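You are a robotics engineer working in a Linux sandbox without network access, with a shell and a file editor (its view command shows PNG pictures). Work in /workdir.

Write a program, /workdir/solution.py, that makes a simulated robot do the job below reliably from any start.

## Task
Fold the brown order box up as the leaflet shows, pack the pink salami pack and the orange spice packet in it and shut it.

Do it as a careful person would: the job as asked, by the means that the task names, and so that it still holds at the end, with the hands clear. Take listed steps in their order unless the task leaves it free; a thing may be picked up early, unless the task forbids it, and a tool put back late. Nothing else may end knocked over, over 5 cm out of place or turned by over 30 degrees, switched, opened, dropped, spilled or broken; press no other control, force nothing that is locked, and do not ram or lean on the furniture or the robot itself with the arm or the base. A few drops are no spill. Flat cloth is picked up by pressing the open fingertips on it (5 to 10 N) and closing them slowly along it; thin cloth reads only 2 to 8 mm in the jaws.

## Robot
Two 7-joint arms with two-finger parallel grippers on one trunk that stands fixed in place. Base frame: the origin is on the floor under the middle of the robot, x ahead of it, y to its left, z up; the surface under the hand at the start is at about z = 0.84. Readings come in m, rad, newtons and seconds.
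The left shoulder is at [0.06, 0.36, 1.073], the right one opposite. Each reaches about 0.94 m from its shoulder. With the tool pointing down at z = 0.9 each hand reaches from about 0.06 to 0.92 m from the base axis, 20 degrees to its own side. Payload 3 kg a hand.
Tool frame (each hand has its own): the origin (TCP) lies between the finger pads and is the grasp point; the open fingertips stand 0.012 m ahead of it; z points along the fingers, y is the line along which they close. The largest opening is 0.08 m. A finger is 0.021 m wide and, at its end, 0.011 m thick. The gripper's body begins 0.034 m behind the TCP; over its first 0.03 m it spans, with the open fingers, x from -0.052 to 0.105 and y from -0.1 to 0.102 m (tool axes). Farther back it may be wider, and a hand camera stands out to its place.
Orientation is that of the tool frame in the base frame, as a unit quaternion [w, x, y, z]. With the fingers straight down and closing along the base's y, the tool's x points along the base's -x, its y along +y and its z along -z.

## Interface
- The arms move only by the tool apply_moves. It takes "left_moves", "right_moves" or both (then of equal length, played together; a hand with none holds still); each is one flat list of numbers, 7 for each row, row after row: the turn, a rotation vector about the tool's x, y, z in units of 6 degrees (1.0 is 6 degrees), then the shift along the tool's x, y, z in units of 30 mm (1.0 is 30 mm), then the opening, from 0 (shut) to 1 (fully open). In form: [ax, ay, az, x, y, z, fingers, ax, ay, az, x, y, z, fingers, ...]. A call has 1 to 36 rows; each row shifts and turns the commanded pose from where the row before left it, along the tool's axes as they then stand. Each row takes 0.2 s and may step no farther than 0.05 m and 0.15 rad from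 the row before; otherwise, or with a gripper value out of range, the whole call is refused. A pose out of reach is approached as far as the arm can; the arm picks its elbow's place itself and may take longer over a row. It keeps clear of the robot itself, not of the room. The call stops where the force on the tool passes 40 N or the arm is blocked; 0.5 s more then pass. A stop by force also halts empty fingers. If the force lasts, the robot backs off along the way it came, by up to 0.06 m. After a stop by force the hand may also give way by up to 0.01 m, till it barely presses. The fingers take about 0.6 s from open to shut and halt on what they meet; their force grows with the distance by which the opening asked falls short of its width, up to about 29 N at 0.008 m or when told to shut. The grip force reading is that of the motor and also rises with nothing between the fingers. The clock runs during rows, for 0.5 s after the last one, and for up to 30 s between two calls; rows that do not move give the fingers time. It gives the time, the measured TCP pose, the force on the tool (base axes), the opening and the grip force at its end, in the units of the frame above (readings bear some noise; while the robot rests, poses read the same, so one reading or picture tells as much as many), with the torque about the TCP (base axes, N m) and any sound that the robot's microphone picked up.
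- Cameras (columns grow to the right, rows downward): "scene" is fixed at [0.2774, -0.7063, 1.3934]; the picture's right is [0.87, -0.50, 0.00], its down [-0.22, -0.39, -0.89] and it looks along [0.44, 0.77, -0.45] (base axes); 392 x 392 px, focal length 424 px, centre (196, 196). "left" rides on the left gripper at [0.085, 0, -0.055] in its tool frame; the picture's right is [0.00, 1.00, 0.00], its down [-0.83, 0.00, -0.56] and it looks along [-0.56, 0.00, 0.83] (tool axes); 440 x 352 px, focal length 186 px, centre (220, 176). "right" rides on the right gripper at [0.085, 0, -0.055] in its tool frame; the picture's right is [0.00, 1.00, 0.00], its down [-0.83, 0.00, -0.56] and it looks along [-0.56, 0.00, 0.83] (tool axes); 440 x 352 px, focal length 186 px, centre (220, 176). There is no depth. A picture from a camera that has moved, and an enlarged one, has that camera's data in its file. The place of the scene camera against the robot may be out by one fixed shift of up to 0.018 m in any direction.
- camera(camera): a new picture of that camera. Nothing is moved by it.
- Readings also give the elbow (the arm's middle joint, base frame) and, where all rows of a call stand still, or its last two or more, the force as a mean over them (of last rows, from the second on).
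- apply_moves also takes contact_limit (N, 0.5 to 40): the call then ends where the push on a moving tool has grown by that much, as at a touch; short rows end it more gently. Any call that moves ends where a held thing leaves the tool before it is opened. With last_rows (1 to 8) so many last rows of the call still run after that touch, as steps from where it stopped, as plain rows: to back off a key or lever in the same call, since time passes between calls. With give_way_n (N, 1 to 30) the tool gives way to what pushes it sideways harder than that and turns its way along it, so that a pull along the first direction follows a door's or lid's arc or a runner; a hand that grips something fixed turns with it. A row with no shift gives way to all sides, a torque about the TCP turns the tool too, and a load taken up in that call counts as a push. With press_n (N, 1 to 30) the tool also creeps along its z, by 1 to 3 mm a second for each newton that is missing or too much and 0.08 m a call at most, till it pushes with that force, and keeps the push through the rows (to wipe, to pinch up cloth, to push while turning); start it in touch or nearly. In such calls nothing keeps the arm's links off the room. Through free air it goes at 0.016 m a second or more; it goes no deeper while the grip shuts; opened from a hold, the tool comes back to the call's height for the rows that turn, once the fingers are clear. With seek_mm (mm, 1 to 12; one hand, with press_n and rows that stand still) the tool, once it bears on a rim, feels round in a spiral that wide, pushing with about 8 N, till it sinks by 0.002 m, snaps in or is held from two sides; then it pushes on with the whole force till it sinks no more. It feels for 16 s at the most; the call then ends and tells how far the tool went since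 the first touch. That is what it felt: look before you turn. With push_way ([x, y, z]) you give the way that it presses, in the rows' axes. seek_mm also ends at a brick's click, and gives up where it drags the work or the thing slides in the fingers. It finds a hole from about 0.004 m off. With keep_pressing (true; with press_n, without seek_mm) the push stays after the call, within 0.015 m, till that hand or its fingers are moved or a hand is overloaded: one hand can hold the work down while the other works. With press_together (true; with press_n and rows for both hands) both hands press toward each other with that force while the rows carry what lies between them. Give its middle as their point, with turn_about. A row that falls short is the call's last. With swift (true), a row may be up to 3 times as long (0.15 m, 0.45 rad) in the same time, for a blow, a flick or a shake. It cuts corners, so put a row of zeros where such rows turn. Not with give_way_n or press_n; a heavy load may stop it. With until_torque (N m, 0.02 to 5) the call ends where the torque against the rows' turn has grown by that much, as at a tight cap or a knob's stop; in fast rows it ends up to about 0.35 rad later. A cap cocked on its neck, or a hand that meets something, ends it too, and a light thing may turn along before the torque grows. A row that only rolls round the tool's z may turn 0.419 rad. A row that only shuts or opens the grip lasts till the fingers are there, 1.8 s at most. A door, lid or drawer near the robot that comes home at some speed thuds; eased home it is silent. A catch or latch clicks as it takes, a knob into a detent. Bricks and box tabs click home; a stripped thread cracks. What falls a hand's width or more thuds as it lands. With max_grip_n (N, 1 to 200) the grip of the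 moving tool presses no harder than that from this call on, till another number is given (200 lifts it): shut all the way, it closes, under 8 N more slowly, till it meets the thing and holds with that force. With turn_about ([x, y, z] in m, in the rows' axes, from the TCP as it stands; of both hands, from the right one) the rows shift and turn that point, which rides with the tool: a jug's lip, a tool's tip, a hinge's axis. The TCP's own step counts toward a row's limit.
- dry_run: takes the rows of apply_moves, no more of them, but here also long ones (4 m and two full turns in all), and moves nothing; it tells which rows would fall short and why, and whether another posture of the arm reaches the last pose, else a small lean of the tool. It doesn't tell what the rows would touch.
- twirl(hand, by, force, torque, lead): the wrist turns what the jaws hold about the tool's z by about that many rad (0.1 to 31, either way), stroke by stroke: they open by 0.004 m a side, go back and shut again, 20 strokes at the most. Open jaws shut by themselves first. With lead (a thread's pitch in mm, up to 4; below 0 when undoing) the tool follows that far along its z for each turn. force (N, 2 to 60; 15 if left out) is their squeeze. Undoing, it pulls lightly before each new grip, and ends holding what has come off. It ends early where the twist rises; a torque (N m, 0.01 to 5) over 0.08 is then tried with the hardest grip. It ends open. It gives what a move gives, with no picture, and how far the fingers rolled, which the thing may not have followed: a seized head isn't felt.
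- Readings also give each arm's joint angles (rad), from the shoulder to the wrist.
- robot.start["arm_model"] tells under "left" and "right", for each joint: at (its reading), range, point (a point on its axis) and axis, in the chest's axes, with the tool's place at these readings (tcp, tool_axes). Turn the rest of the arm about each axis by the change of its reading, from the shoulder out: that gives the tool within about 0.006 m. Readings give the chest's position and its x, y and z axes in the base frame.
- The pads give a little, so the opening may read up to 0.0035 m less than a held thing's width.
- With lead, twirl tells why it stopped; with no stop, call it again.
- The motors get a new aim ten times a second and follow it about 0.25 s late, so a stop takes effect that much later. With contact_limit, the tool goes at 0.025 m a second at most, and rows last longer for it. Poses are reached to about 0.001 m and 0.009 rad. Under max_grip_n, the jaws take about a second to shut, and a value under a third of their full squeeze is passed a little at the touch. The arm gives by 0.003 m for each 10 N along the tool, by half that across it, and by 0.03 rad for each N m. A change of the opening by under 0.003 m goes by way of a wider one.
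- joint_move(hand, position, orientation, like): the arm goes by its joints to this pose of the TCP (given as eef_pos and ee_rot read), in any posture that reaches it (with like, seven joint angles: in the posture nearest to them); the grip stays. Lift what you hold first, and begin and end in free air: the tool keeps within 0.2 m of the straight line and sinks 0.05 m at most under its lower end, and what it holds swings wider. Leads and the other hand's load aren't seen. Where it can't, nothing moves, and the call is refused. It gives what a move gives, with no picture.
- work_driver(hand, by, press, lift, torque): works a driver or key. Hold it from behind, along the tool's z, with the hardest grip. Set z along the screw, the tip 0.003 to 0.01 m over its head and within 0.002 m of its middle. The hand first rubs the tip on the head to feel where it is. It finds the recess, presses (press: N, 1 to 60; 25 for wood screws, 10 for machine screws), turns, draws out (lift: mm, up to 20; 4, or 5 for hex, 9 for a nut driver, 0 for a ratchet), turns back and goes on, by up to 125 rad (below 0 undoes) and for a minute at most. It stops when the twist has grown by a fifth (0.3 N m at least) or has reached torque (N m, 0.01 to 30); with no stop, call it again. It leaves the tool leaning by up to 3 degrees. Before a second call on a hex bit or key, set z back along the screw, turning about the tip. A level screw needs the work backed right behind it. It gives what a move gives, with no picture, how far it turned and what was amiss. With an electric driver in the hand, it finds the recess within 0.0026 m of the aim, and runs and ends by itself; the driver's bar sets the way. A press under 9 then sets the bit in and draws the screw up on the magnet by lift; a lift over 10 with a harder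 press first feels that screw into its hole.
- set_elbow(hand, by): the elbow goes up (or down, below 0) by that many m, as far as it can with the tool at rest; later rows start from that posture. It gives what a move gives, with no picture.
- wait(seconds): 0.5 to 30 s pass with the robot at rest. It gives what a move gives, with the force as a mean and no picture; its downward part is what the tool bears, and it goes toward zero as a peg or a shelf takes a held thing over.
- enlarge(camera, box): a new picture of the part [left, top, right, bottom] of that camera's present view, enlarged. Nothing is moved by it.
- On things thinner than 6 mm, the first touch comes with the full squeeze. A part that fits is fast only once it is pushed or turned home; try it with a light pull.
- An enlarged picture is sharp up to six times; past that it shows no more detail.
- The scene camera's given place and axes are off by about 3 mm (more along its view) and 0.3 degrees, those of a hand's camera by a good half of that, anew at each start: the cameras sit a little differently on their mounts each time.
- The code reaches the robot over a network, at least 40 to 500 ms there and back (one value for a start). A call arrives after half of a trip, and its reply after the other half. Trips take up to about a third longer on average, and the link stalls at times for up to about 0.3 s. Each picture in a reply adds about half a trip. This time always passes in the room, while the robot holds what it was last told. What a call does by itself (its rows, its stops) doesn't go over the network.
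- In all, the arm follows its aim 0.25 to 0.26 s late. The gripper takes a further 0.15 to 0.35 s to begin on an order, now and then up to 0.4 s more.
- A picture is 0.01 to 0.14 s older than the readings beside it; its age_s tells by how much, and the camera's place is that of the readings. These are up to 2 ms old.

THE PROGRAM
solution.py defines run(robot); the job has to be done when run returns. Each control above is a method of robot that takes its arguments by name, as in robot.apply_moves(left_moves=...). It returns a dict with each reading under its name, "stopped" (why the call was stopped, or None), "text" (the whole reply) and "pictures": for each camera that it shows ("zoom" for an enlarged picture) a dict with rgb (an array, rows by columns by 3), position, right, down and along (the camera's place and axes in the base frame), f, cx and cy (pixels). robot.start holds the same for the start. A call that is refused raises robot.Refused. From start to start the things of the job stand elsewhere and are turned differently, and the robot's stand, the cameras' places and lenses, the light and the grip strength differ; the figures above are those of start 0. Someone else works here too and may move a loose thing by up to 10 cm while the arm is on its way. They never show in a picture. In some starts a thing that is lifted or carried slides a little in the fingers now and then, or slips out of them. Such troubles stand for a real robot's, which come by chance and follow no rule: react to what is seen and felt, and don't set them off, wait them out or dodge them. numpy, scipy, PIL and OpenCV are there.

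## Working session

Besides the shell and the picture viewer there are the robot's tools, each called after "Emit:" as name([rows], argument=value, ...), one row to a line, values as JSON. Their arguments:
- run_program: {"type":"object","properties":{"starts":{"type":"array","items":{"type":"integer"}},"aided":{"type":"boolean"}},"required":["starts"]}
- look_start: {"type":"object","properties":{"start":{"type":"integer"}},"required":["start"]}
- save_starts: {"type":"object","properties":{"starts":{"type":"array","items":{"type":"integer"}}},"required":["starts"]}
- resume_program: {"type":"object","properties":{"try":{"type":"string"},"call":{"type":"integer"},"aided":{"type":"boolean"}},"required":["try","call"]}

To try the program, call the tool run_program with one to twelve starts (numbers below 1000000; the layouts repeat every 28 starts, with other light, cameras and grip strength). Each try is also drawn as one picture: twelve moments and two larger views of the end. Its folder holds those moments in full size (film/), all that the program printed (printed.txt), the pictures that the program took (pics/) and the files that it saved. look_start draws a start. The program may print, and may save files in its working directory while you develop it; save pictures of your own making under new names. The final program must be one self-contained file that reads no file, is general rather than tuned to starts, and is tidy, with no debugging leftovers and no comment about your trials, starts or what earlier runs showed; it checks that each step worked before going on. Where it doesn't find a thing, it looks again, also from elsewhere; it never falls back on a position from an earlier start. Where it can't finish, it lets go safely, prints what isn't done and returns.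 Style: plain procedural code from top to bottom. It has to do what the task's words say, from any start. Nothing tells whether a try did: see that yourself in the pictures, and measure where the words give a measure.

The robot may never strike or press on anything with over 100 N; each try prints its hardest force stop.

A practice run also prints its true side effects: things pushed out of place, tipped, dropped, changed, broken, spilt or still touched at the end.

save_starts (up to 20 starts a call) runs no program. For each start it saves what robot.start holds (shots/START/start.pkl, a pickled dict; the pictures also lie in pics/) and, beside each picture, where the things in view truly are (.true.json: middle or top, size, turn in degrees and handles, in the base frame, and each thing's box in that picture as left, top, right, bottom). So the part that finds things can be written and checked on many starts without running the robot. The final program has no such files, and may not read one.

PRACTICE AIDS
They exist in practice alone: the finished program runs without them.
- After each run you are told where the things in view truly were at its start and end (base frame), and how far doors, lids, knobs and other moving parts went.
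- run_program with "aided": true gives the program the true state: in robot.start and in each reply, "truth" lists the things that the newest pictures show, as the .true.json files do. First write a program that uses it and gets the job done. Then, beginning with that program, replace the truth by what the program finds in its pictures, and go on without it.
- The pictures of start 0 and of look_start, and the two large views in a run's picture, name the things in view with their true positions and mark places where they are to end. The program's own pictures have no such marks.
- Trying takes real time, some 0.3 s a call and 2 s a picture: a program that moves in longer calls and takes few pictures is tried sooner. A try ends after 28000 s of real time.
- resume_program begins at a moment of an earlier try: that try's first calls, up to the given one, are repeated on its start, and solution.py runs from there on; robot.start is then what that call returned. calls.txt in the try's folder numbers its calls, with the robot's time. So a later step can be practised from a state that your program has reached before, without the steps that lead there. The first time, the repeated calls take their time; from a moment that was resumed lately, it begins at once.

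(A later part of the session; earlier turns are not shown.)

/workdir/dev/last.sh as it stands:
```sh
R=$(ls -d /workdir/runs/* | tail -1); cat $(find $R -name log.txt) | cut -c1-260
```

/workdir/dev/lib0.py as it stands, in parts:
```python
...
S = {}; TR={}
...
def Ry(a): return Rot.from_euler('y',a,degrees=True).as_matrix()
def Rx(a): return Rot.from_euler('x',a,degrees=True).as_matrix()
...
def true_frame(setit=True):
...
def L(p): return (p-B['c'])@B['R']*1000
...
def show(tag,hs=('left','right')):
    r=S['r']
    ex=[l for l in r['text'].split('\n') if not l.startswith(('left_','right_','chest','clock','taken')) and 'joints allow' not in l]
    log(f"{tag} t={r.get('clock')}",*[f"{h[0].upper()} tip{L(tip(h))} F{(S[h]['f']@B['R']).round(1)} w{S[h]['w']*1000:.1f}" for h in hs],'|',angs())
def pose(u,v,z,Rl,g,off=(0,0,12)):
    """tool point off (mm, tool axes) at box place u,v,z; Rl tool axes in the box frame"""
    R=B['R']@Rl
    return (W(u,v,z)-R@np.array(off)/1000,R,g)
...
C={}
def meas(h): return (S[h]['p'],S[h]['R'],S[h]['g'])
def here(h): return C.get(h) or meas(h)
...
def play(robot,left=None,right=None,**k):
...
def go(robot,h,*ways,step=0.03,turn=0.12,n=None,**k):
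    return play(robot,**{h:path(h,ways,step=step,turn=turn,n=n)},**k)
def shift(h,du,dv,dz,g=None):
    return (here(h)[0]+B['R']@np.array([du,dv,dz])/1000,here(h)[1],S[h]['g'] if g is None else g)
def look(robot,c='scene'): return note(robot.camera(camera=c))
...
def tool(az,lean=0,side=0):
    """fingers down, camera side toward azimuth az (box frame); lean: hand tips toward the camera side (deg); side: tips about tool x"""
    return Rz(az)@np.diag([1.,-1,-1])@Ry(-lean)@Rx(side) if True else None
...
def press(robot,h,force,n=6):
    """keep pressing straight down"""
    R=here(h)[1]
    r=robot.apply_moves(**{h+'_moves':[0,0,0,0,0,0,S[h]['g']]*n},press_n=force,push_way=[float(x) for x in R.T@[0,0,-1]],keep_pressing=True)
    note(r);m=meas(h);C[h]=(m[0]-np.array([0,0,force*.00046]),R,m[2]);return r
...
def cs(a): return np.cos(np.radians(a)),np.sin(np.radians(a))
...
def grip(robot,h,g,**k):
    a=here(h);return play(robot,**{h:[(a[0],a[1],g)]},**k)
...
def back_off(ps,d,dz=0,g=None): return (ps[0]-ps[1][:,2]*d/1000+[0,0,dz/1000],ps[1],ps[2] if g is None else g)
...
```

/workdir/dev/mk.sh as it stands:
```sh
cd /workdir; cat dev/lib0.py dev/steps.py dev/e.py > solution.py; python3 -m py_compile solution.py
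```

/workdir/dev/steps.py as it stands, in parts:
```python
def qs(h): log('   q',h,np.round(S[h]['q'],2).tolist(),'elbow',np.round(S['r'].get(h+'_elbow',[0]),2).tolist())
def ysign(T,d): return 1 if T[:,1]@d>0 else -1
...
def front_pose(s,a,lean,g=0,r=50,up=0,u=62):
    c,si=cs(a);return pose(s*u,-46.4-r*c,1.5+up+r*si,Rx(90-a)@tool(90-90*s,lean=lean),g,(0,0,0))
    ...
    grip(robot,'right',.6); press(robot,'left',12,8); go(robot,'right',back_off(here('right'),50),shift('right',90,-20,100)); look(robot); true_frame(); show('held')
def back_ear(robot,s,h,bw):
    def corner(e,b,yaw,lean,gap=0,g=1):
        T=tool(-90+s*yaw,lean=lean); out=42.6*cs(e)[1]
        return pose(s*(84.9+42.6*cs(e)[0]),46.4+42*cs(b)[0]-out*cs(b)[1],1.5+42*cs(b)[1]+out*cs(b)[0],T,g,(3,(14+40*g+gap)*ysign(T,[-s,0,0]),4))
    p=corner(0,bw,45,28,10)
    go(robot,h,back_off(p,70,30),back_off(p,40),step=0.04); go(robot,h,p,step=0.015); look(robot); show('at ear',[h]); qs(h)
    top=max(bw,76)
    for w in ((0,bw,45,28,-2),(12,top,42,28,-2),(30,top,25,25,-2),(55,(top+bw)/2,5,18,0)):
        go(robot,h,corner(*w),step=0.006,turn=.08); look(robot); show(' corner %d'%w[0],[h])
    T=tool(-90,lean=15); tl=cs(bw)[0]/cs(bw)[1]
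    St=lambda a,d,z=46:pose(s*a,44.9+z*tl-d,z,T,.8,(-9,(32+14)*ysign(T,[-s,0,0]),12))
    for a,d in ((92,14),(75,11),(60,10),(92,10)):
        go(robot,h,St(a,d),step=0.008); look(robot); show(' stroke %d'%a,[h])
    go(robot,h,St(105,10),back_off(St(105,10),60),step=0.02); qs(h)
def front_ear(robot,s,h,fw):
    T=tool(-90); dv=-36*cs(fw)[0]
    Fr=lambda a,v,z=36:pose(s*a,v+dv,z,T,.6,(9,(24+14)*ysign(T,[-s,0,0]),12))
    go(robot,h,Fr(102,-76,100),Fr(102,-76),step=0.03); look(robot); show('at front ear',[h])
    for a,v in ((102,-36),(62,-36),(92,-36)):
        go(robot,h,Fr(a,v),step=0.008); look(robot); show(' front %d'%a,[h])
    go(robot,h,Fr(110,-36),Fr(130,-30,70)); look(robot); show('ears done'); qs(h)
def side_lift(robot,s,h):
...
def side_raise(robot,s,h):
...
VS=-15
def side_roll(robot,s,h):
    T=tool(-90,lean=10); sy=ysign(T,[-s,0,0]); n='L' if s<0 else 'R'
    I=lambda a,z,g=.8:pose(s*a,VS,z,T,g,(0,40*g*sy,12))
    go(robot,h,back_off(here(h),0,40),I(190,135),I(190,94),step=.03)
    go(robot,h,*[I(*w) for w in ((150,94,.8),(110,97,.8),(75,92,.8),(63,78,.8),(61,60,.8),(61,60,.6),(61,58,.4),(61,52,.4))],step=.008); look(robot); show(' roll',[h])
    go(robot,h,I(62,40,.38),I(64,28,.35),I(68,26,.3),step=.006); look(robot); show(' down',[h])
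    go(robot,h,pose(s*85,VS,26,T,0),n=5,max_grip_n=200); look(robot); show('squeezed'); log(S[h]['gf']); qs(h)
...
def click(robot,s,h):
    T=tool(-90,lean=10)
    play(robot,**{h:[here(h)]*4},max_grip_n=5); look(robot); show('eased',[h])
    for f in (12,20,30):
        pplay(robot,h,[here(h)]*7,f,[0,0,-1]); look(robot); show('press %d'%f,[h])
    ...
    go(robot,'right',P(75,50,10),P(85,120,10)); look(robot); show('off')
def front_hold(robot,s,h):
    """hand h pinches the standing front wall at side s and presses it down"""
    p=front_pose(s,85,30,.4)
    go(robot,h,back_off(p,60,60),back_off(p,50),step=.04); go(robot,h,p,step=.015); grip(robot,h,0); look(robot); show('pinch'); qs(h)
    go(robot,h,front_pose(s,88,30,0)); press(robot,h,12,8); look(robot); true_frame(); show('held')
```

```bash
cd /workdir; python3 - <<'E'
s=open('dev/steps.py').read()
s=s.replace("def back_ear(robot,s,h,bw):","def back_ear(robot,s,h,bw,ln=(28,28,25,18,15),top=76,z0=46):").replace("p=corner(0,bw,45,28,10)","p=corner(0,bw,45,ln[0],10)").replace("    top=max(bw,76)\n","")
s=s.replace("((0,bw,45,28,-2),(12,top,42,28,-2),(30,top,25,25,-2),(55,(top+bw)/2,5,18,0))","((0,bw,45,ln[0],-2),(12,top,42,ln[1],-2),(30,top,25,ln[2],-2),(55,(top+bw)/2,5,ln[3],0))")
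s=s.replace("T=tool(-90,lean=15); tl=","T=tool(-90,lean=ln[4]); tl=").replace("St=lambda a,d,z=46:","St=lambda a,d,z=z0:")
s=s.replace("def side_roll(robot,s,h):\n    T=tool(-90,lean=10)","def side_roll(robot,s,h,lean=10,VS=-15):\n    T=tool(-90,lean=lean)")
s=s.replace("def front_hold(robot,s,h):","def front_hold(robot,s,h,lean=30,u=62):").replace("p=front_pose(s,85,30,.4)","p=front_pose(s,85,lean,.4,u=u)").replace("front_pose(s,88,30,0)); press","front_pose(s,88,lean,0,u=u)); press")
open('dev/steps.py','w').write(s)
E
cat > dev/e.py <<'E'
def main(robot):
    look(robot); true_frame()
    S['left']['g']=.6; S['right']['g']=.4; show('start')
    front_hold(robot,1,'right',28,56)
    back_ear(robot,-1,'left',80,(20,20,14,8,8),88,36)
    look(robot); true_frame()
    front_ear(robot,-1,'left',88)
    look(robot); true_frame()
    side_lift(robot,-1,'left')
    side_raise(robot,-1,'left')
    side_roll(robot,-1,'left',0,-5)
    click(robot,-1,'left')
E
sh dev/mk.sh
```

```text
(no output)
```

Emit:
resume_program(try="048_start14", call=231, aided=true)

```text
start 14: the program ran to its end; ended at 339 s after 84 calls; force stops 0; side effects: order front is still touched; order left side is still touched; order left roll is still touched; order left inner is still touched; picture: runs/049_start14/film.png
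truly, at the start (base frame, m): brown order box middle [0.607, 0.181, 0.841], turned -86.0 degrees; pink salami pack middle [0.621, -0.201, 0.853], turned -22.0 degrees; brown order box inside top [0.611, 0.181, 0.843], turned -86.0 degrees; orange spice packet middle [0.662, -0.13, 0.852], turned -31.0 degrees; small steel tray middle [0.639, -0.165, 0.846], turned -26.0 degrees; brown order box right inner wall middle [0.619, -0.004, 0.841], turned to -0.0 degrees (shut 90.0, open 0.0); brown order box right wall top middle [0.617, 0.028, 0.841], turned to -0.0 degrees (shut 90.0, open 0.0); brown order box right front ear middle [0.539, 0.071, 0.841], turned to -0.0 degrees (shut 90.0, open 0.0); brown order box left front ear middle [0.525, 0.281, 0.841], turned to -0.0 degrees (shut 90.0, open 0.0); brown order box right outer wall middle [0.615, 0.062, 0.841], turned to -0.0 degrees (shut 90.0, open 0.0); brown order box left outer wall middle [0.599, 0.3, 0.841], turned to -0.0 degrees (shut 90.0, open 0.0); brown order box front wall middle [0.531, 0.176, 0.841], turned to 0.0 degrees (shut 90.0, open 0.0); brown order box left wall top middle [0.597, 0.334, 0.841], turned to -0.0 degrees (shut 90.0, open 0.0); brown order box left inner wall middle [0.595, 0.366, 0.841], turned to -0.0 degrees (shut 90.0, open 0.0); brown order box right back ear middle [0.689, 0.081, 0.841], turned to 0.0 degrees (shut 90.0, open 0.0); brown order box left back ear middle [0.676, 0.291, 0.841], turned to 0.0 degrees (shut 90.0, open 0.0)
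truly, at the end (base frame, m): brown order box middle [0.582, 0.176, 0.841], turned -89.0 degrees; pink salami pack middle [0.621, -0.201, 0.853], turned -22.0 degrees; brown order box inside top [0.586, 0.176, 0.843], turned -89.0 degrees; orange spice packet middle [0.662, -0.13, 0.852], turned -31.0 degrees; brown order box left outer wall middle [0.581, 0.264, 0.872], turned to 90.1 degrees (shut 90.0, open 0.0); brown order box left inner wall middle [0.581, 0.257, 0.874], turned to 100.5 degrees (shut 90.0, open 0.0); brown order box left front ear middle [0.553, 0.26, 0.871], turned to 89.6 degrees (shut 90.0, open 0.0); brown order box left wall top middle [0.581, 0.26, 0.903], turned to 79.9 degrees (shut 90.0, open 0.0); brown order box left back ear middle [0.613, 0.261, 0.874], turned to 89.6 degrees (shut 90.0, open 0.0); brown order box right front ear middle [0.556, 0.09, 0.871], turned to 89.4 degrees (shut 90.0, open 0.0); brown order box right inner wall middle [0.584, 0.094, 0.874], turned to 98.5 degrees (shut 90.0, open 0.0); brown order box right wall top middle [0.584, 0.09, 0.903], turned to 80.7 degrees (shut 90.0, open 0.0); brown order box front wall middle [0.535, 0.175, 0.872], turned to 87.7 degrees (shut 90.0, open 0.0); brown order box right outer wall middle [0.584, 0.087, 0.872], turned to 89.5 degrees (shut 90.0, open 0.0); brown order box right back ear middle [0.616, 0.091, 0.874], turned to 89.5 degrees (shut 90.0, open 0.0); brown order box back wall middle [0.635, 0.177, 0.872], turned to 79.3 degrees (shut 90.0, open 0.0)
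truly, parts that move: brown order box right inner wall turns from 90 (shut) to 0 (open) degrees: -0 at the start, -0 to 98.9 on the way, 98.5 at the end; brown order box right wall top turns from 90 (shut) to 0 (open) degrees: -0 at the start, -0 to 81.8 on the way, 80.7 at the end; brown order box right front ear turns from 90 (shut) to 0 (open) degrees: -0 at the start, -0 to 89.4 on the way, 89.4 at the end; brown order box left front ear turns from 90 (shut) to 0 (open) degrees: -0 at the start, -7.7 to 161.6 on the way, 89.6 at the end; brown order box right outer wall turns from 90 (shut) to 0 (open) degrees: -0 at the start, -0 to 89.6 on the way, 89.5 at the end; brown order box left outer wall turns from 90 (shut) to 0 (open) degrees: -0 at the start, -0 to 90.4 on the way, 90.1 at the end; brown order box front wall turns from 90 (shut) to 0 (open) degrees: 0 at the start, 0 to 88.2 on the way, 87.7 at the end; brown order box left wall top turns from 90 (shut) to 0 (open) degrees: -0 at the start, -0 to 85.3 on the way, 79.9 at the end
```

```bash
cd /workdir; sh dev/last.sh | sed 's/RBE=[89][0-9] //;s/RFE=[89][0-9] //;s/ROW=90 //;s/t=None//' | cut -c1-200
```

```text
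start  L tip[-193.3   59.   210.4] F[ 0.7  0.5 -0.4] w47.7 R tip[ 85.3 -18.4  96. ] F[-0.2 -0.8  1. ] w31.8 | BW=80 FW=85 LBE=-1 LFE=-8 L=-45 RIW=98 RWT=81 TF=-2 | box [ 0.1 -0.4  1. ] yaw -89.0 tilt 
pinch  L tip[-193.6   59.2  210.3] F[ 0.  -0.1  0. ] w47.7 R tip[ 50.7 -49.3  39.5] F[-0.2  0.1  0. ] w2.7 | BW=80 FW=85 LBE=-1 LFE=-8 L=-45 RIW=98 RWT=81 | box [0.1 0.6 2. ] yaw -89.0 tilt 0
   q right [-0.05, 0.72, 0.82, 2.0, -0.46, 0.29, -0.65] elbow [0]
held  L tip[-193.3   56.8  210.4] F[-0.2 -0.   0.2] w47.7 R tip[ 50.5 -48.3  39.6] F[ 0.5 -0.8 11.1] w2.7 | BW=80 FW=88 LBE=-1 LFE=-8 L=-45 RIW=98 RWT=81 | box [ 0.4 -0.4  2. ] yaw -89.0 tilt 0
at ear  L tip[-168.2  103.6   36.9] F[-0.1 -0.2 -0.3] w80.0 | BW=80 FW=88 LBE=-1 LWT=1 RIW=98 RWT=81 | box [ 0.4 -0.4  2. ] yaw -89.0 tilt 0
   q left [-0.22, 0.4, 0.22, 2.12, 0.42, 0.41, -1.15] elbow [0]
 corner 0  L tip[-159.8   94.3   36.8] F[ 0.   0.  -0.1] w79.9 | BW=80 FW=88 LBE=1 LWT=1 RIW=98 RWT=81 | box [ 0.4 -0.4  2. ] yaw -89.0 tilt 0
 corner 12  L tip[-161.2   79.    37.6] F[-0.8  1.   0.2] w79.4 | BW=80 FW=88 LBE=17 LFE=-8 LWT=1 RIW=98 RWT=81 | box [ 0.4 -0.4  2. ] yaw -89.0 tilt 0
 corner 30  L tip[-166.3   53.7   37.5] F[-2.   0.9  0.6] w79.4 | BW=80 FW=88 LBE=35 LFE=-8 LWT=1 RIW=98 RWT=81 | box [ 0.4 -0.4  2. ] yaw -89.0 tilt 0
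 corner 55  L tip[-162.    24.8   39.3] F[-0.9 -0.1 -0.4] w79.8 | BW=80 FW=88 LBE=54 LFE=-8 LWT=1 RIW=98 RWT=81 | box [ 0.4 -0.4  2. ] yaw -89.0 tilt 0
 stroke 92  L tip[-137.9   28.3   37.6] F[-3.6 -3.9  3.2] w63.5 | BW=79 FW=88 LBE=73 LFE=-8 LWT=1 RIW=98 RWT=81 | box [3.5 4.5 1. ] yaw -92.0 tilt 0
 stroke 75  L tip[-120.3   31.2   38.5] F[-2.6 -3.6  6.2] w63.5 | BW=79 FW=88 LBE=102 LFE=-8 LWT=1 RIW=98 RWT=81 | box [3.5 4.5 1. ] yaw -92.0 tilt 0
 stroke 60  L tip[-105.3   32.4   36.2] F[-2.  -0.5  0.7] w63.8 | BW=79 FW=88 LBE=143 LFE=-8 LWT=1 RIW=98 RWT=81 | box [2.4 2.6 1. ] yaw -91.0 tilt 0
 stroke 92  L tip[-136.8   32.1   35.2] F[-0.5 -0.4 -0.8] w63.8 | BW=79 FW=88 LBE=92 LFE=-8 LWT=1 RIW=98 RWT=81 | box [1.4 2.6 2. ] yaw -90.0 tilt 0
   q left [0.21, 0.1, -0.15, 2.34, 0.02, 0.56, 0.07] elbow [0.17, 0.35, 1.38]
at front ear  L tip[-138.6  -68.4   36. ] F[ 0.2 -0.  -0.4] w47.6 | BW=79 FW=88 LBE=73 LFE=-8 LWT=1 RIW=98 RWT=81 | box [-0.4 -0.6  2. ] yaw -89.0 tilt 0
 front 102  L tip[-139.   -28.7   36.1] F[-0.7 -1.6  0.2] w47.5 | BW=79 FW=88 LBE=73 LFE=76 LWT=1 RIW=98 RWT=81 | box [0.6 1.4 2. ] yaw -90.0 tilt 1
 front 62  L tip[-98.4 -27.5  36.8] F[-0.4  0.9  0.5] w47.6 | BW=79 FW=88 LBE=73 LFE=162 LWT=1 RIW=98 RWT=81 | box [-0.4 -0.6  2. ] yaw -89.0 tilt 1
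 front 92  L tip[-129.6  -28.1   36.1] F[-1.  -0.5 -0.5] w47.6 | BW=79 FW=88 LBE=73 LFE=106 LWT=1 RIW=98 RWT=81 | box [-0.4 -0.6  2. ] yaw -89.0 tilt 1
ears done  L tip[-167.7  -21.7   69.9] F[-0.5 -0.1  0.3] w47.7 R tip[ 50.1 -48.7  39.1] F[ 2.6  1.3 10.1] w2.7 | BW=79 FW=88 LBE=73 LFE=85 LWT=1 RIW=98 RWT=81 | box [-0.4 -0.6  2. ] yaw -89.0 tilt 1
   q left [0.18, 0.09, -0.14, 2.39, 0.03, 0.66, 0.03] elbow [0]
   err [ 1.3  0.4 -0.4] [0.2 0.  0.1]
   err [-0.2  0.8  0.1] [0.2 0.  0.1]
   err [ 0.  -0.6  0. ] [0.2 0.  0.1]
edge 211.5 t=296.1 L tip[-225.5  -23.7    1.5] F[-0.6 -0.   0.1] w0.3 | BW=79 FW=88 LBE=73 LFE=85 LWT=1 RIW=98 RWT=81 | box [-0.8  0.2  2. ] yaw -89.0 tilt 1
edge 210.4 t=298.0 L tip[-224.4  -23.9    1.9] F[-4.9  0.3 -0. ] w0.3 | BW=79 FW=88 LBE=73 LFE=85 LWT=1 RIW=98 RWT=81 | box [ 0.2 -0.8  2. ] yaw -89.0 tilt 0
  12  L tip[-221.7  -23.7   19.8] F[-3.3  0.7  0.6] w0.3 | BW=79 FW=88 LBE=73 LFE=85 LIW=6 LOW=4 LWT=6 RIW=98 RWT=81 | box [1.2 0.2 2. ] yaw -89.0 tilt 0
  28  L tip[-213.2  -23.7   40.7] F[-5.3 -0.   1.6] w0.3 | BW=79 FW=88 LBE=73 LFE=85 LIW=15 LOW=5 LWT=16 RIW=98 RWT=81 | box [ 1.2 -0.8  2. ] yaw -89.0 tilt 0
  45  L tip[-199.7  -23.8   54.8] F[-2.2 -0.7  1.2] w0.3 | BW=79 FW=88 LBE=73 LFE=85 LIW=15 LOW=3 LWT=36 RIW=98 RWT=81 | box [ 1.2 -0.8  2. ] yaw -89.0 tilt 0
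let go  L tip[-228.2  -24.3   33.5] F[-0.4  0.3 -0.3] w0.3 | BW=79 FW=88 LBE=73 LFE=85 LIW=1 LWT=14 RIW=98 RWT=81 | box [ 0.2 -0.8  2. ] yaw -89.0 tilt 0
behind  L tip[-176.4  -22.2   20. ] F[-0.2  0.6 -0.2] w79.9 | BW=79 FW=88 LBE=73 LFE=85 LIW=1 LWT=14 RIW=98 RWT=81 | box [ 0.2 -0.8  2. ] yaw -89.0 tilt 0
  40  L tip[-143.1  -21.8   77.6] F[-1.2 -0.5  0.4] w79.9 | BW=79 FW=88 LBE=73 LFE=85 LIW=11 LOW=15 LWT=33 RIW=98 RWT=81 | box [0.2 0.2 2. ] yaw -89.0 tilt 0
  90  L tip[-64.8 -22.2 117.6] F[-1.3  0.6 -0.2] w40.5 | BW=79 FW=88 LBE=85 LFE=88 LIW=8 LOW=75 LWT=30 RIW=98 RWT=81 | box [ 0.2 -0.8  2. ] yaw -89.0 tilt 0
  130  L tip[-37.8 -21.6 105.4] F[-0.5  0.4  1.6] w40.6 | BW=79 FW=88 LBE=90 LFE=90 LIW=10 LOW=90 LWT=34 L=-44 RIW=98 RWT=81 | box [ 0.2 -0.8  2. ] yaw -89.0 tilt 0
  170  L tip[-22.4 -20.7  81.9] F[-6.4 -1.1  9.5] w40.0 | BW=79 FW=88 LBE=90 LFE=90 LIW=12 LOW=90 LWT=70 L=-44 RIW=98 RWT=81 | box [0.2 0.2 2. ] yaw -89.0 tilt 0
let go  L tip[-140.2  -21.7  107. ] F[ 0.4 -0.6 -0.4] w40.5 | BW=79 FW=88 LBE=75 LFE=85 LIW=2 LOW=46 LWT=33 RIW=98 RWT=81 | box [ 0.2 -0.8  2. ] yaw -89.0 tilt 0
 roll  L tip[-75.7  -4.3  52.1] F[-1.2  0.6  3.4] w32.0 | BW=79 FW=88 LBE=96 LFE=89 LIW=35 LOW=90 LWT=85 RIW=98 RWT=81 | box [ 0.2 -0.8  1. ] yaw -89.0 tilt 0
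 down  L tip[-79.3  -4.8  25.2] F[ 1.2 -1.1  2.4] w22.0 | BW=79 FW=88 LBE=93 LFE=90 LIW=80 LOW=90 LWT=83 RIW=98 RWT=81 | box [ 0.2 -0.8  1. ] yaw -89.0 tilt 0
squeezed  L tip[-84.5  -4.8  25.8] F[-0.3  0.1  3.5] w8.7 R tip[ 51.2 -48.3  39. ] F[ 3.1 -1.6 11.2] w2.7 | BW=79 FW=88 LBE=90 LFE=90 LIW=111 LOW=90 LWT=69 RIW=98 RWT=81 | box [ 0.2 -0.8  1. ] yaw -89
39.4
   q left [0.15, 0.25, 0.04, 2.31, -0.03, 0.58, 0.24] elbow [0]
eased  L tip[-84.6  -4.9  25.8] F[-0.7  0.9  2.4] w9.0 | BW=79 FW=88 LBE=90 LFE=90 LIW=111 LOW=90 LWT=69 RIW=98 RWT=81 | box [ 0.2 -0.8  1. ] yaw -89.0 tilt 0
press 12  L tip[-84.4  -4.3  23.8] F[-0.9 -1.3 10. ] w9.8 | BW=79 FW=88 LBE=90 LFE=90 LIW=104 LOW=90 LWT=77 RIW=98 RWT=81 | box [ 0.2 -0.8  1. ] yaw -89.0 tilt 0
press 20  L tip[-84.7  -3.7  17.7] F[-1.4 -1.6 16.3] w9.8 | BW=79 FW=88 LBE=90 LFE=90 LIW=102 LOW=90 LWT=78 RIW=98 RWT=81 | box [ 0.2 -0.8  1. ] yaw -89.0 tilt 0
   !! ['heard: click']
press 30  L tip[-84.4  -3.8  16.1] F[-2.9 -5.4 28.4] w9.8 | BW=79 FW=88 LBE=90 LFE=90 LIW=100 LOW=90 LWT=80 RIW=98 RWT=81 | box [ 0.2 -0.8  1. ] yaw -89.0 tilt 0
```

```bash
cd /workdir
cat >> dev/steps.py <<'E'
def hinge(bw): return np.array([0,46.4+61*cs(bw)[0],1.5+61*cs(bw)[1]])
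def lid_wing(robot,s,h,bw,e0):
    H=hinge(bw); out=90-90*s
    T=tool(out,lean=45); sy=ysign(T,[0,1,0])
    Q=lambda a,v,z,g=1,T=T:pose(s*a,v,z,T,g,(0,40*g*sy,12))
    v0=H[1]+67*cs(e0)[0]; z0=H[2]+67*cs(e0)[1]-30
    go(robot,h,Q(170,v0,z0+90),Q(150,v0,z0+10),step=.04); go(robot,h,Q(112,v0,z0),step=.015); look(robot); show('under',[h]); qs(h)
    play(robot,**{h:[Q(112-4*t,H[1]+2+(v0-H[1]-2)*(1-t),z0+(H[2]+46-z0)*np.sin(t*np.pi/2),1-.7*t) for t in np.linspace(0,1,9)[1:]]}); look(robot); show('upright',[h])
    def Wg(e,th,g=0,be=58,d=37,r=53):
        R=Rx(e)@Ry(-s*th); p=H+Rx(e)@[s*77,r,0]+R@[s*d,0,0]
        return pose(*p,R@Rx(-90)@tool(out,lean=be),g,(0,0,0))
    go(robot,h,Wg(90,0,.3),step=.01); grip(robot,h,0,max_grip_n=200); look(robot); show('pinched',[h]); qs(h)
    for t0,t1 in ((0,.4),(.4,1)):
        play(robot,**{h:[Wg(90-50*t,100*t) for t in np.linspace(t0,t1,9)[1:]]}); look(robot); show('  turned',[h]); qs(h)
    grip(robot,h,.3); look(robot); show('open',[h])
    T=Ry(s*18)@tool(-90,lean=15); sy=ysign(T,[s,0,0])
    def I(e,th,d=38,r=48,g=.35):
        p=H+Rx(e)@([s*77,r,0]+Ry(-s*th)@[s*d,0,-1.5]); return pose(*p,T,g,(0,40*g*sy,12))
    for w in ((35,100,32),(25,120,35),(15,140,38),(5,160,40),(0,172,40),(-8,172,40),(10,150,38),(25,120,35),(35,85,35)):
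        go(robot,h,I(*w),step=.006); look(robot); show('  iron %d %d'%w[:2],[h])
    qs(h); go(robot,h,I(35,75,40),I(35,75,80),shift(h,s*80,-30,80)); look(robot); show('wing done')
E
cat > dev/e.py <<'E'
def main(robot):
    look(robot); true_frame()
    S['left']['g']=0; S['right']['g']=0; show('start')
    play(robot,left=[meas('left')]*3,max_grip_n=200); press(robot,'left',15)
    C['right']=meas('right'); go(robot,'right',shift('right',0,0,0)); grip(robot,'right',.4); go(robot,'right',back_off(here('right'),60)); look(robot); true_frame(); show('R off')
    lid_wing(robot,1,'right',80,35)
E
sh dev/mk.sh
```

```text
(no output)
```

Emit:
resume_program(try="049_start14", call=315, aided=true)

```text
start 14: the program ran to its end; ended at 381 s after 41 calls; force stops 0; side effects: order left side is still touched; order left roll is still touched; order left inner is still touched; picture: runs/050_start14/film.png
truly, at the start (base frame, m): brown order box middle [0.607, 0.181, 0.841], turned -86.0 degrees; pink salami pack middle [0.621, -0.201, 0.853], turned -22.0 degrees; brown order box inside top [0.611, 0.181, 0.843], turned -86.0 degrees; orange spice packet middle [0.662, -0.13, 0.852], turned -31.0 degrees; small steel tray middle [0.639, -0.165, 0.846], turned -26.0 degrees; brown order box right inner wall middle [0.619, -0.004, 0.841], turned to -0.0 degrees (shut 90.0, open 0.0); brown order box right wall top middle [0.617, 0.028, 0.841], turned to -0.0 degrees (shut 90.0, open 0.0); brown order box right front ear middle [0.539, 0.071, 0.841], turned to -0.0 degrees (shut 90.0, open 0.0); brown order box left front ear middle [0.525, 0.281, 0.841], turned to -0.0 degrees (shut 90.0, open 0.0); brown order box right outer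 wall middle [0.615, 0.062, 0.841], turned to -0.0 degrees (shut 90.0, open 0.0); brown order box left outer wall middle [0.599, 0.3, 0.841], turned to -0.0 degrees (shut 90.0, open 0.0); brown order box front wall middle [0.531, 0.176, 0.841], turned to 0.0 degrees (shut 90.0, open 0.0); brown order box left wall top middle [0.597, 0.334, 0.841], turned to -0.0 degrees (shut 90.0, open 0.0); brown order box left inner wall middle [0.595, 0.366, 0.841], turned to -0.0 degrees (shut 90.0, open 0.0); brown order box right back ear middle [0.689, 0.081, 0.841], turned to 0.0 degrees (shut 90.0, open 0.0); brown order box left back ear middle [0.676, 0.291, 0.841], turned to 0.0 degrees (shut 90.0, open 0.0)
truly, at the end (base frame, m): brown order box middle [0.584, 0.176, 0.841], turned -88.0 degrees; pink salami pack middle [0.621, -0.201, 0.853], turned -22.0 degrees; brown order box inside top [0.588, 0.176, 0.843], turned -88.0 degrees; orange spice packet middle [0.662, -0.13, 0.852], turned -31.0 degrees; brown order box left outer wall middle [0.581, 0.264, 0.872], turned to 89.8 degrees (shut 90.0, open 0.0); brown order box left inner wall middle [0.581, 0.258, 0.874], turned to 98.4 degrees (shut 90.0, open 0.0); brown order box left front ear middle [0.554, 0.26, 0.871], turned to 89.4 degrees (shut 90.0, open 0.0); brown order box left wall top middle [0.581, 0.261, 0.903], turned to 82.1 degrees (shut 90.0, open 0.0); brown order box left back ear middle [0.613, 0.262, 0.873], turned to 89.4 degrees (shut 90.0, open 0.0); brown order box front wall middle [0.536, 0.174, 0.872], turned to 87.7 degrees (shut 90.0, open 0.0); brown order box back wall middle [0.636, 0.177, 0.872], turned to 80.1 degrees (shut 90.0, open 0.0); brown order box left lid wing middle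 [0.677, 0.278, 0.923], turned to 0.1 degrees (shut 90.0, open 0.0); brown order box right lid wing middle [0.671, 0.105, 0.942], turned to 98.4 degrees (shut 90.0, open 0.0); brown order box lid middle [0.68, 0.179, 0.923], turned to -51.1 degrees (shut 90.0, open 0.0); brown order box right wall top middle [0.586, 0.091, 0.903], turned to 80.6 degrees (shut 90.0, open 0.0); brown order box right inner wall middle [0.586, 0.094, 0.874], turned to 98.6 degrees (shut 90.0, open 0.0)
truly, parts that move: brown order box right inner wall turns from 90 (shut) to 0 (open) degrees: -0 at the start, -0 to 98.6 on the way, 98.6 at the end; brown order box right wall top turns from 90 (shut) to 0 (open) degrees: -0 at the start, -0 to 80.9 on the way, 80.6 at the end; brown order box right front ear turns from 90 (shut) to 0 (open) degrees: -0 at the start, -0 to 89.4 on the way, 89.4 at the end; brown order box left front ear turns from 90 (shut) to 0 (open) degrees: -0 at the start, -7.7 to 161.6 on the way, 89.4 at the end; brown order box right outer wall turns from 90 (shut) to 0 (open) degrees: -0 at the start, -0 to 89.6 on the way, 89.6 at the end; brown order box left outer wall turns from 90 (shut) to 0 (open) degrees: -0 at the start, -0 to 90.4 on the way, 89.8 at the end; brown order box front wall turns from 90 (shut) to 0 (open) degrees: 0 at the start, 0 to 88.2 on the way, 87.7 at the end; brown order box left wall top turns from 90 (shut) to 0 (open) degrees: -0 at the start, -0 to 85.3 on the way, 82.1 at the end
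```

```bash
cd /workdir; cat > dev/l.sh <<'E'
sh /workdir/dev/last.sh | sed -E 's/[LR][BF]E=(8[89]|9[01]) //g;s/[LR]OW=(89|90) //g;s/t=None//;s/[LR]IW=(9[0-9]|10[0-2]) //g;s/tilt 0//;s/  +/ /g' | cut -c1-200
E
sh dev/l.sh
```

```text
start L tip[-84.8 -3.2 16.5] F[-2.1 -5.3 29.1] w9.3 R tip[ 50.5 -48. 38.8] F[ 1.6 -0.5 12.1] w2.6 | BW=79 FW=88 LWT=80 RWT=81 | box [-0.2 -0.4 1. ] yaw -89.0 
R off L tip[-85.1 -3. 16.5] F[-1.6 -0.3 14.6] w8.8 R tip[ 78. -51.6 86.1] F[-0.5 0.7 -0.5] w31.9 | BW=80 FW=88 LWT=80 RWT=81 | box [-0.4 -0.4 1. ] yaw -89.0 
under R tip[111.4 70.9 62.7] F[ 0.6 -0.2 0.4] w79.9 | BW=80 FW=88 LWT=80 RWT=81 | box [-0.4 0.6 1. ] yaw -89.0 
 q right [-0.38, 1.07, 1.07, 1.76, -0.28, 0.46, -1.11] elbow [0]
upright R tip[107.5 46.7 101.7] F[ 2.1 1.3 -1.3] w24.0 | BW=80 FW=88 LWT=81 RLW=19 RWT=81 | box [ 0.6 -0.4 3. ] yaw -89.0 tilt 1
pinched R tip[104.4 56.7 102.1] F[1.3 0.9 0.2] w2.2 | FW=88 LWT=81 RWT=81 | box [ 0.6 -0.4 2. ] yaw -89.0 
 q right [-0.52, 1.2, 1.24, 1.86, -0.23, 0.36, -1.22] elbow [0]
 turned R tip[ 97.7 55.4 105.2] F[ 2.3 -1.5 0.6] w2.2 | BW=80 FW=88 LWT=81 RLW=40 RWT=81 | box [-0.4 0.6 2. ] yaw -89.0 
 q right [-0.16, 0.71, 0.87, 1.99, 0.13, -0.02, -0.5] elbow [0]
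 turned R tip[ 71.5 74.4 108.1] F[-0.2 -3.2 3.8] w2.3 | BW=80 FW=88 LWT=82 L=-42 RLW=100 RWT=81 TF=-1 | box [-0.4 1.6 1. ] yaw -88.0 
 q right [0.11, 1.15, 1.18, 1.1, -1.18, 1.52, 1.18] elbow [0]
open R tip[ 71.7 74.6 108.2] F[ 0.8 -0.7 0. ] w24.1 | BW=80 FW=88 LWT=82 L=-38 RLW=89 RWT=81 TF=-1 | box [-0.4 1.6 1. ] yaw -89.0 
 iron 35 100 R tip[ 59.4 77.2 113.5] F[ 2.9 -1.3 -0.6] w28.7 | BW=80 FW=88 LWT=82 L=-32 RLW=100 RWT=81 TF=-1 | box [-0.4 2.6 2. ] yaw -88.0 
 iron 25 120 R tip[ 50.4 88.3 110.3] F[ 7.3 -1.1 2.8] w27.8 | BW=80 FW=88 LWT=82 L=-40 RLW=119 RWT=81 TF=-1 | box [-1.3 4.6 2. ] yaw -87.0 tilt 1
 iron 15 140 R tip[ 41.8 100.1 101.6] F[14.2 3. 5.6] w31.1 | BW=80 FW=88 LWT=82 L=-51 RLW=131 RWT=81 TF=-1 | box [-3.3 5.7 1. ] yaw -85.0 
 iron 5 160 R tip[ 33.8 107.4 87.6] F[12.4 6.9 11.7] w31.3 | BW=80 FW=88 LWT=82 L=-65 RLW=164 RWT=81 TF=-1 | box [-3.3 3.7 2. ] yaw -86.0 
 iron 0 172 R tip[ 25.5 104.7 70.2] F[5.1 0.8 5.3] w28.2 | BW=80 FW=88 LWT=82 L=-89 RLW=172 TF=-1 | box [-1.3 3.6 1. ] yaw -87.0 
 iron -8 172 R tip[ 24.9 105.4 66.7] F[ 5.7 -0.1 9.8] w28.3 | BW=80 FW=88 LWT=82 L=-95 RLW=172 TF=-1 | box [-1.3 3.6 1. ] yaw -87.0 
 iron 10 150 R tip[ 30.4 100.5 87.4] F[ 0.6 -0.6 0.3] w28.2 | BW=80 FW=88 LWT=82 L=-66 RLW=164 RWT=81 TF=-1 | box [-0.4 1.6 1. ] yaw -88.0 
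 iron 25 120 R tip[ 47. 87.5 106.9] F[0.7 0.2 0.6] w28.2 | BW=80 FW=88 LWT=82 L=-55 RLW=124 RWT=81 TF=-1 | box [-0.4 1.6 1. ] yaw -88.0 
 iron 35 85 R tip[ 67.9 76.8 114.8] F[-0.2 0.5 0.1] w28.2 | BW=80 FW=88 LWT=82 L=-51 RLW=98 RWT=81 TF=-1 | box [-0.4 1.6 1. ] yaw -88.0 
 q right [-0.26, 1.16, 1.31, 1.55, -1.29, 0.96, 1.27] elbow [0]
wing done L tip[-85.2 -3. 16.1] F[-2.9 -0.3 14. ] w8.9 R tip[146.3 45.4 194.9] F[-1.6 0. 0.2] w28.2 | BW=80 FW=88 LWT=82 L=-51 RLW=98 RWT=81 | box [-0.4 1.6 1. ] yaw -88.0 
```

View /workdir/runs/050_start14/film.png

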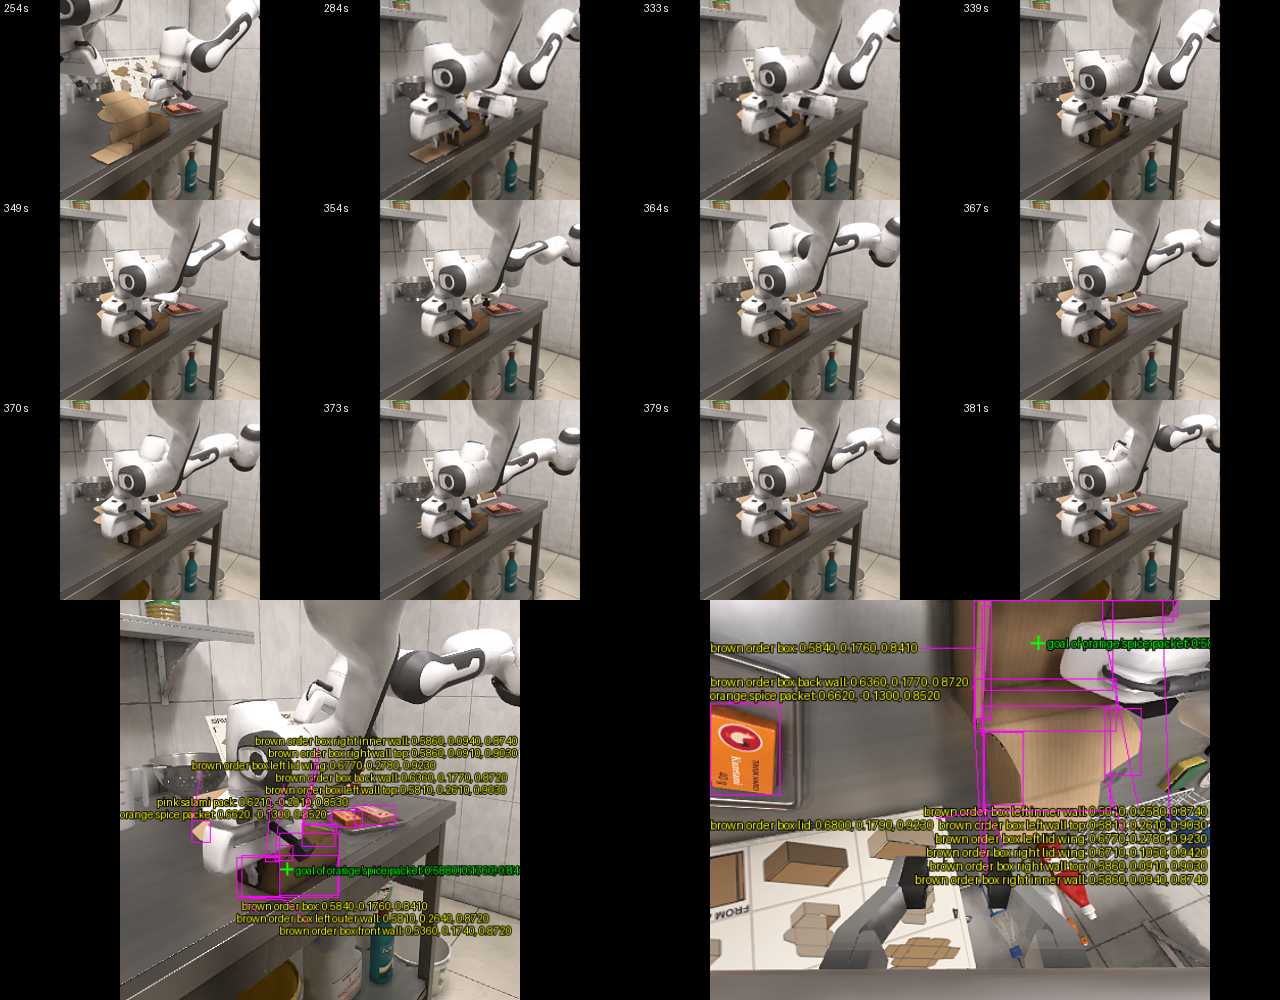

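```bash
cd /workdir
python3 - <<'E'
s=open('dev/steps.py').read()
s=s[:s.index("def hinge(bw)")]
s+='''def hinge(bw): return np.array([0,46.4+61*cs(bw)[0],1.5+61*cs(bw)[1]])
def top_hold(robot,s,h,force=18):
    T=tool(90-90*s,lean=35); P=lambda z,a=90:pose(s*a,-15,z,T,.5,(3,0,12))
    go(robot,h,P(130,130),P(80),step=.04); go(robot,h,P(66),step=.01); press(robot,h,force,8); look(robot); true_frame(); show('top hold',[h]); qs(h)
def lid_wing(robot,s,h,bw,e0):
    H=hinge(bw); out=90-90*s
    T=tool(out,lean=45); sy=ysign(T,[0,1,0])
    Q=lambda a,v,z,g=1,T=T:pose(s*a,v,z,T,g,(0,40*g*sy,12))
    v0=H[1]+67*cs(e0)[0]; z0=H[2]+67*cs(e0)[1]-30
    go(robot,h,Q(170,v0,z0+90),Q(150,v0,z0+10),step=.04); go(robot,h,Q(112,v0,z0),step=.015); look(robot); show('under',[h]); qs(h)
    play(robot,**{h:[Q(112-8*t,H[1]+14+(v0-H[1]-14)*(1-t),z0+(H[2]+44-z0)*np.sin(t*np.pi/2),1-.6*t) for t in np.linspace(0,1,9)[1:]]}); look(robot); show('upright',[h])
    def Wg(e,th,g=0,be=52,d=37,r=53):
        R=Rx(e)@Ry(-s*th); p=H+Rx(e)@[s*77,r,0]+R@[s*d,0,0]
        return pose(*p,R@Rx(-90)@tool(out,lean=be),g,(0,0,0))
    go(robot,h,Wg(78,0,.3),step=.01); grip(robot,h,0,max_grip_n=200); look(robot); show('pinched',[h]); qs(h)
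    for t0,t1 in ((0,.4),(.4,1)):
        play(robot,**{h:[Wg(np.interp(t,(0,.4,1),(78,48,55)),90*t) for t in np.linspace(t0,t1,9)[1:]]}); look(robot); show('  turned',[h]); qs(h)
    T=Ry(s*18)@tool(-90,lean=15); sy=ysign(T,[s,0,0])
    def I(e,th,d=38,r=48,g=.7):
        p=H+Rx(e)@([s*77,r,0]+Ry(-s*th)@[s*d,0,-1.5]); return pose(*p,T,g,(0,40*g*sy,12))
    grip(robot,h,.15); look(robot); show('open',[h])
    for w in ((48,90,30,48,.3),(40,105,32),(28,125,36),(15,145,40),(5,165,41),(0,172,41),(12,150,38),(25,120,35),(32,85,35)):
        go(robot,h,I(*w),step=.006); look(robot); show('  iron %d %d'%w[:2],[h])
    qs(h); go(robot,h,I(35,75,40),I(35,80,80),shift(h,s*80,-30,80)); look(robot); show('wing done')
def lid_tuck(robot,h,bw,e0):
    H=hinge(bw); T=tool(180,lean=10); sy=ysign(T,[0,1,0])
    Q=lambda e,r=138,g=.6,d=0:pose(*(H+Rx(e)@[-10,r,0]+[0,d+1.5,0]),T,g,(0,40*g*sy,0))
    go(robot,h,Q(60,210),Q(e0,175,d=0),Q(e0-5,144,d=10),step=.04); look(robot); show('behind',[h]); qs(h)
    play(robot,**{h:[Q(e,np.interp(e,(e0,85),(138,132)),np.interp(e,(55,85),(.6,.3))) for e in np.linspace(e0-5,85,11)]}); look(robot); show('raised',[h])
    def K(e,tf,g=0): return pose(*(H+Rx(e)@[-10,89.7,0]+Rx(e+tf)@[0,44,0]),Rx(e+tf-90)@T,g,(0,0,0))
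    go(robot,h,K(85,3,.3),step=.01); grip(robot,h,0); look(robot); show('pinched',[h])
    play(robot,**{h:[K(85-70*t,3+97*t) for t in np.linspace(0,1,15)[1:]]}); look(robot); show('folded',[h]); qs(h)
    def I(e,tf,d,g,tilt=5):
        R=Rx(tilt)@T; return pose(*(H+Rx(e)@[-10,89.7,0]+Rx(e+tf)@[0,d,-1.5]),R,g,(0,40*g*sy,12))
    grip(robot,h,.15); look(robot); show('open',[h])
    for w in ((15,100,34,.4,18),(10,115,38,1,8),(3,135,42,1,0),(-4,155,44,1,0),(-10,172,45,1,0),(3,150,42,1),(15,120,40,1),(25,90,38,1),(28,75,45,1)):
        go(robot,h,I(*w),step=.006); look(robot); show('  iron %d %d'%w[:2],[h])
    qs(h); go(robot,h,shift(h,0,10,45)); look(robot); show('tuck done')
def shut(robot,h,bw,e0):
    H=hinge(bw); T=tool(180,lean=10); sy=ysign(T,[0,-1,0])
    def Q(e,r,n=-1.5,H=H): return pose(*(H+Rx(e)@[-10,r,n]),T,0,(0,11*sy,12))
    go(robot,h,Q(e0+15,160,-10),Q(e0-3,125,0),Q(e0-8,96,-3),step=.02); look(robot); show('behind',[h]); qs(h)
    for e,r in ((60,88),(90,82),(105,78),(115,76),(125,75),(133,75),(140,75),(146,75),(152,75),(160,75),(170,75),(177,75),(181,75)):
        go(robot,h,Q(e,r,H=hinge(np.interp(e,(60,180),(bw,90)))),step=.006); look(robot); show('  shut %d'%e,[h])
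    go(robot,h,shift(h,0,0,15),step=.003); look(robot); show('lifted',[h])
    go(robot,h,shift(h,0,0,60),step=.01); look(robot); show('lifted',[h])
'''
open('dev/steps.py','w').write(s)
E
cat > dev/e.py <<'E'
def main(robot):
    look(robot); true_frame()
    S['left']['g']=0; S['right']['g']=.35; show('start')
    C['left']=meas('left'); go(robot,'left',shift('left',0,0,0)); grip(robot,'left',.4); go(robot,'left',shift('left',0,0,70),shift('left',-90,0,120))
    top_hold(robot,1,'right')
    lid_wing(robot,-1,'left',80,30)
    look(robot); true_frame()
    lid_tuck(robot,'left',80,30)
    look(robot); true_frame()
    shut(robot,'left',80,30)
E
sh dev/mk.sh
```

```text
(no output)
```

Emit:
resume_program(try="050_start14", call=356, aided=true)

```text
start 14: the program ran to its end; ended at 477 s after 107 calls; force stops 0; side effects: order right side is still touched; order right roll is still touched; picture: runs/051_start14/film.png
truly, at the start (base frame, m): brown order box middle [0.607, 0.181, 0.841], turned -86.0 degrees; pink salami pack middle [0.621, -0.201, 0.853], turned -22.0 degrees; brown order box inside top [0.611, 0.181, 0.843], turned -86.0 degrees; orange spice packet middle [0.662, -0.13, 0.852], turned -31.0 degrees; small steel tray middle [0.639, -0.165, 0.846], turned -26.0 degrees; brown order box right inner wall middle [0.619, -0.004, 0.841], turned to -0.0 degrees (shut 90.0, open 0.0); brown order box right wall top middle [0.617, 0.028, 0.841], turned to -0.0 degrees (shut 90.0, open 0.0); brown order box right front ear middle [0.539, 0.071, 0.841], turned to -0.0 degrees (shut 90.0, open 0.0); brown order box left front ear middle [0.525, 0.281, 0.841], turned to -0.0 degrees (shut 90.0, open 0.0); brown order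 box right outer wall middle [0.615, 0.062, 0.841], turned to -0.0 degrees (shut 90.0, open 0.0); brown order box left outer wall middle [0.599, 0.3, 0.841], turned to -0.0 degrees (shut 90.0, open 0.0); brown order box front wall middle [0.531, 0.176, 0.841], turned to 0.0 degrees (shut 90.0, open 0.0); brown order box left wall top middle [0.597, 0.334, 0.841], turned to -0.0 degrees (shut 90.0, open 0.0); brown order box left inner wall middle [0.595, 0.366, 0.841], turned to -0.0 degrees (shut 90.0, open 0.0); brown order box right back ear middle [0.689, 0.081, 0.841], turned to 0.0 degrees (shut 90.0, open 0.0); brown order box left back ear middle [0.676, 0.291, 0.841], turned to 0.0 degrees (shut 90.0, open 0.0)
truly, at the end (base frame, m): brown order box middle [0.579, 0.18, 0.841], turned -87.0 degrees; pink salami pack middle [0.621, -0.201, 0.853], turned -22.0 degrees; orange spice packet middle [0.662, -0.13, 0.852], turned -31.0 degrees; brown order box right wall top middle [0.584, 0.096, 0.903], turned to 80.5 degrees (shut 90.0, open 0.0); brown order box right lid wing middle [0.581, 0.106, 0.918], turned to 98.1 degrees (shut 90.0, open 0.0); brown order box tuck flap middle [0.533, 0.178, 0.96], turned to 54.0 degrees (shut 90.0, open 0.0); brown order box right outer wall middle [0.584, 0.092, 0.872], turned to 90.3 degrees (shut 90.0, open 0.0); brown order box right inner wall middle [0.583, 0.1, 0.874], turned to 98.7 degrees (shut 90.0, open 0.0); brown order box lid middle [0.591, 0.181, 0.934], turned to 44.9 degrees (shut 90.0, open 0.0); brown order box left lid wing middle [0.572, 0.255, 0.918], turned to 96.6 degrees (shut 90.0, open 0.0); brown order box left wall top middle [0.573, 0.265, 0.903], turned to 80.7 degrees (shut 90.0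, open 0.0); brown order box front wall middle [0.533, 0.178, 0.872], turned to 91.3 degrees (shut 90.0, open 0.0); brown order box back wall middle [0.624, 0.183, 0.872], turned to 91.3 degrees (shut 90.0, open 0.0); brown order box left inner wall middle [0.574, 0.262, 0.874], turned to 98.5 degrees (shut 90.0, open 0.0); brown order box left front ear middle [0.548, 0.264, 0.87], turned to 89.4 degrees (shut 90.0, open 0.0); brown order box left outer wall middle [0.573, 0.269, 0.872], turned to 89.6 degrees (shut 90.0, open 0.0)
truly, parts that move: brown order box right inner wall turns from 90 (shut) to 0 (open) degrees: -0 at the start, -0 to 98.7 on the way, 98.7 at the end; brown order box right wall top turns from 90 (shut) to 0 (open) degrees: -0 at the start, -0 to 80.7 on the way, 80.5 at the end; brown order box right front ear turns from 90 (shut) to 0 (open) degrees: -0 at the start, -0 to 90.1 on the way, 89.8 at the end; brown order box left front ear turns from 90 (shut) to 0 (open) degrees: -0 at the start, -0 to 89.6 on the way, 89.4 at the end; brown order box right outer wall turns from 90 (shut) to 0 (open) degrees: -0 at the start, -0 to 90.4 on the way, 90.3 at the end; brown order box left outer wall turns from 90 (shut) to 0 (open) degrees: -0 at the start, -0 to 90.2 on the way, 89.6 at the end; brown order box front wall turns from 90 (shut) to 0 (open) degrees: 0 at the start, 0 to 91.3 on the way, 91.3 at the end; brown order box left wall top turns from 90 (shut) to 0 (open) degrees: -0 at the start, -0 to 82.1 on the way, 80.7 at the end
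```

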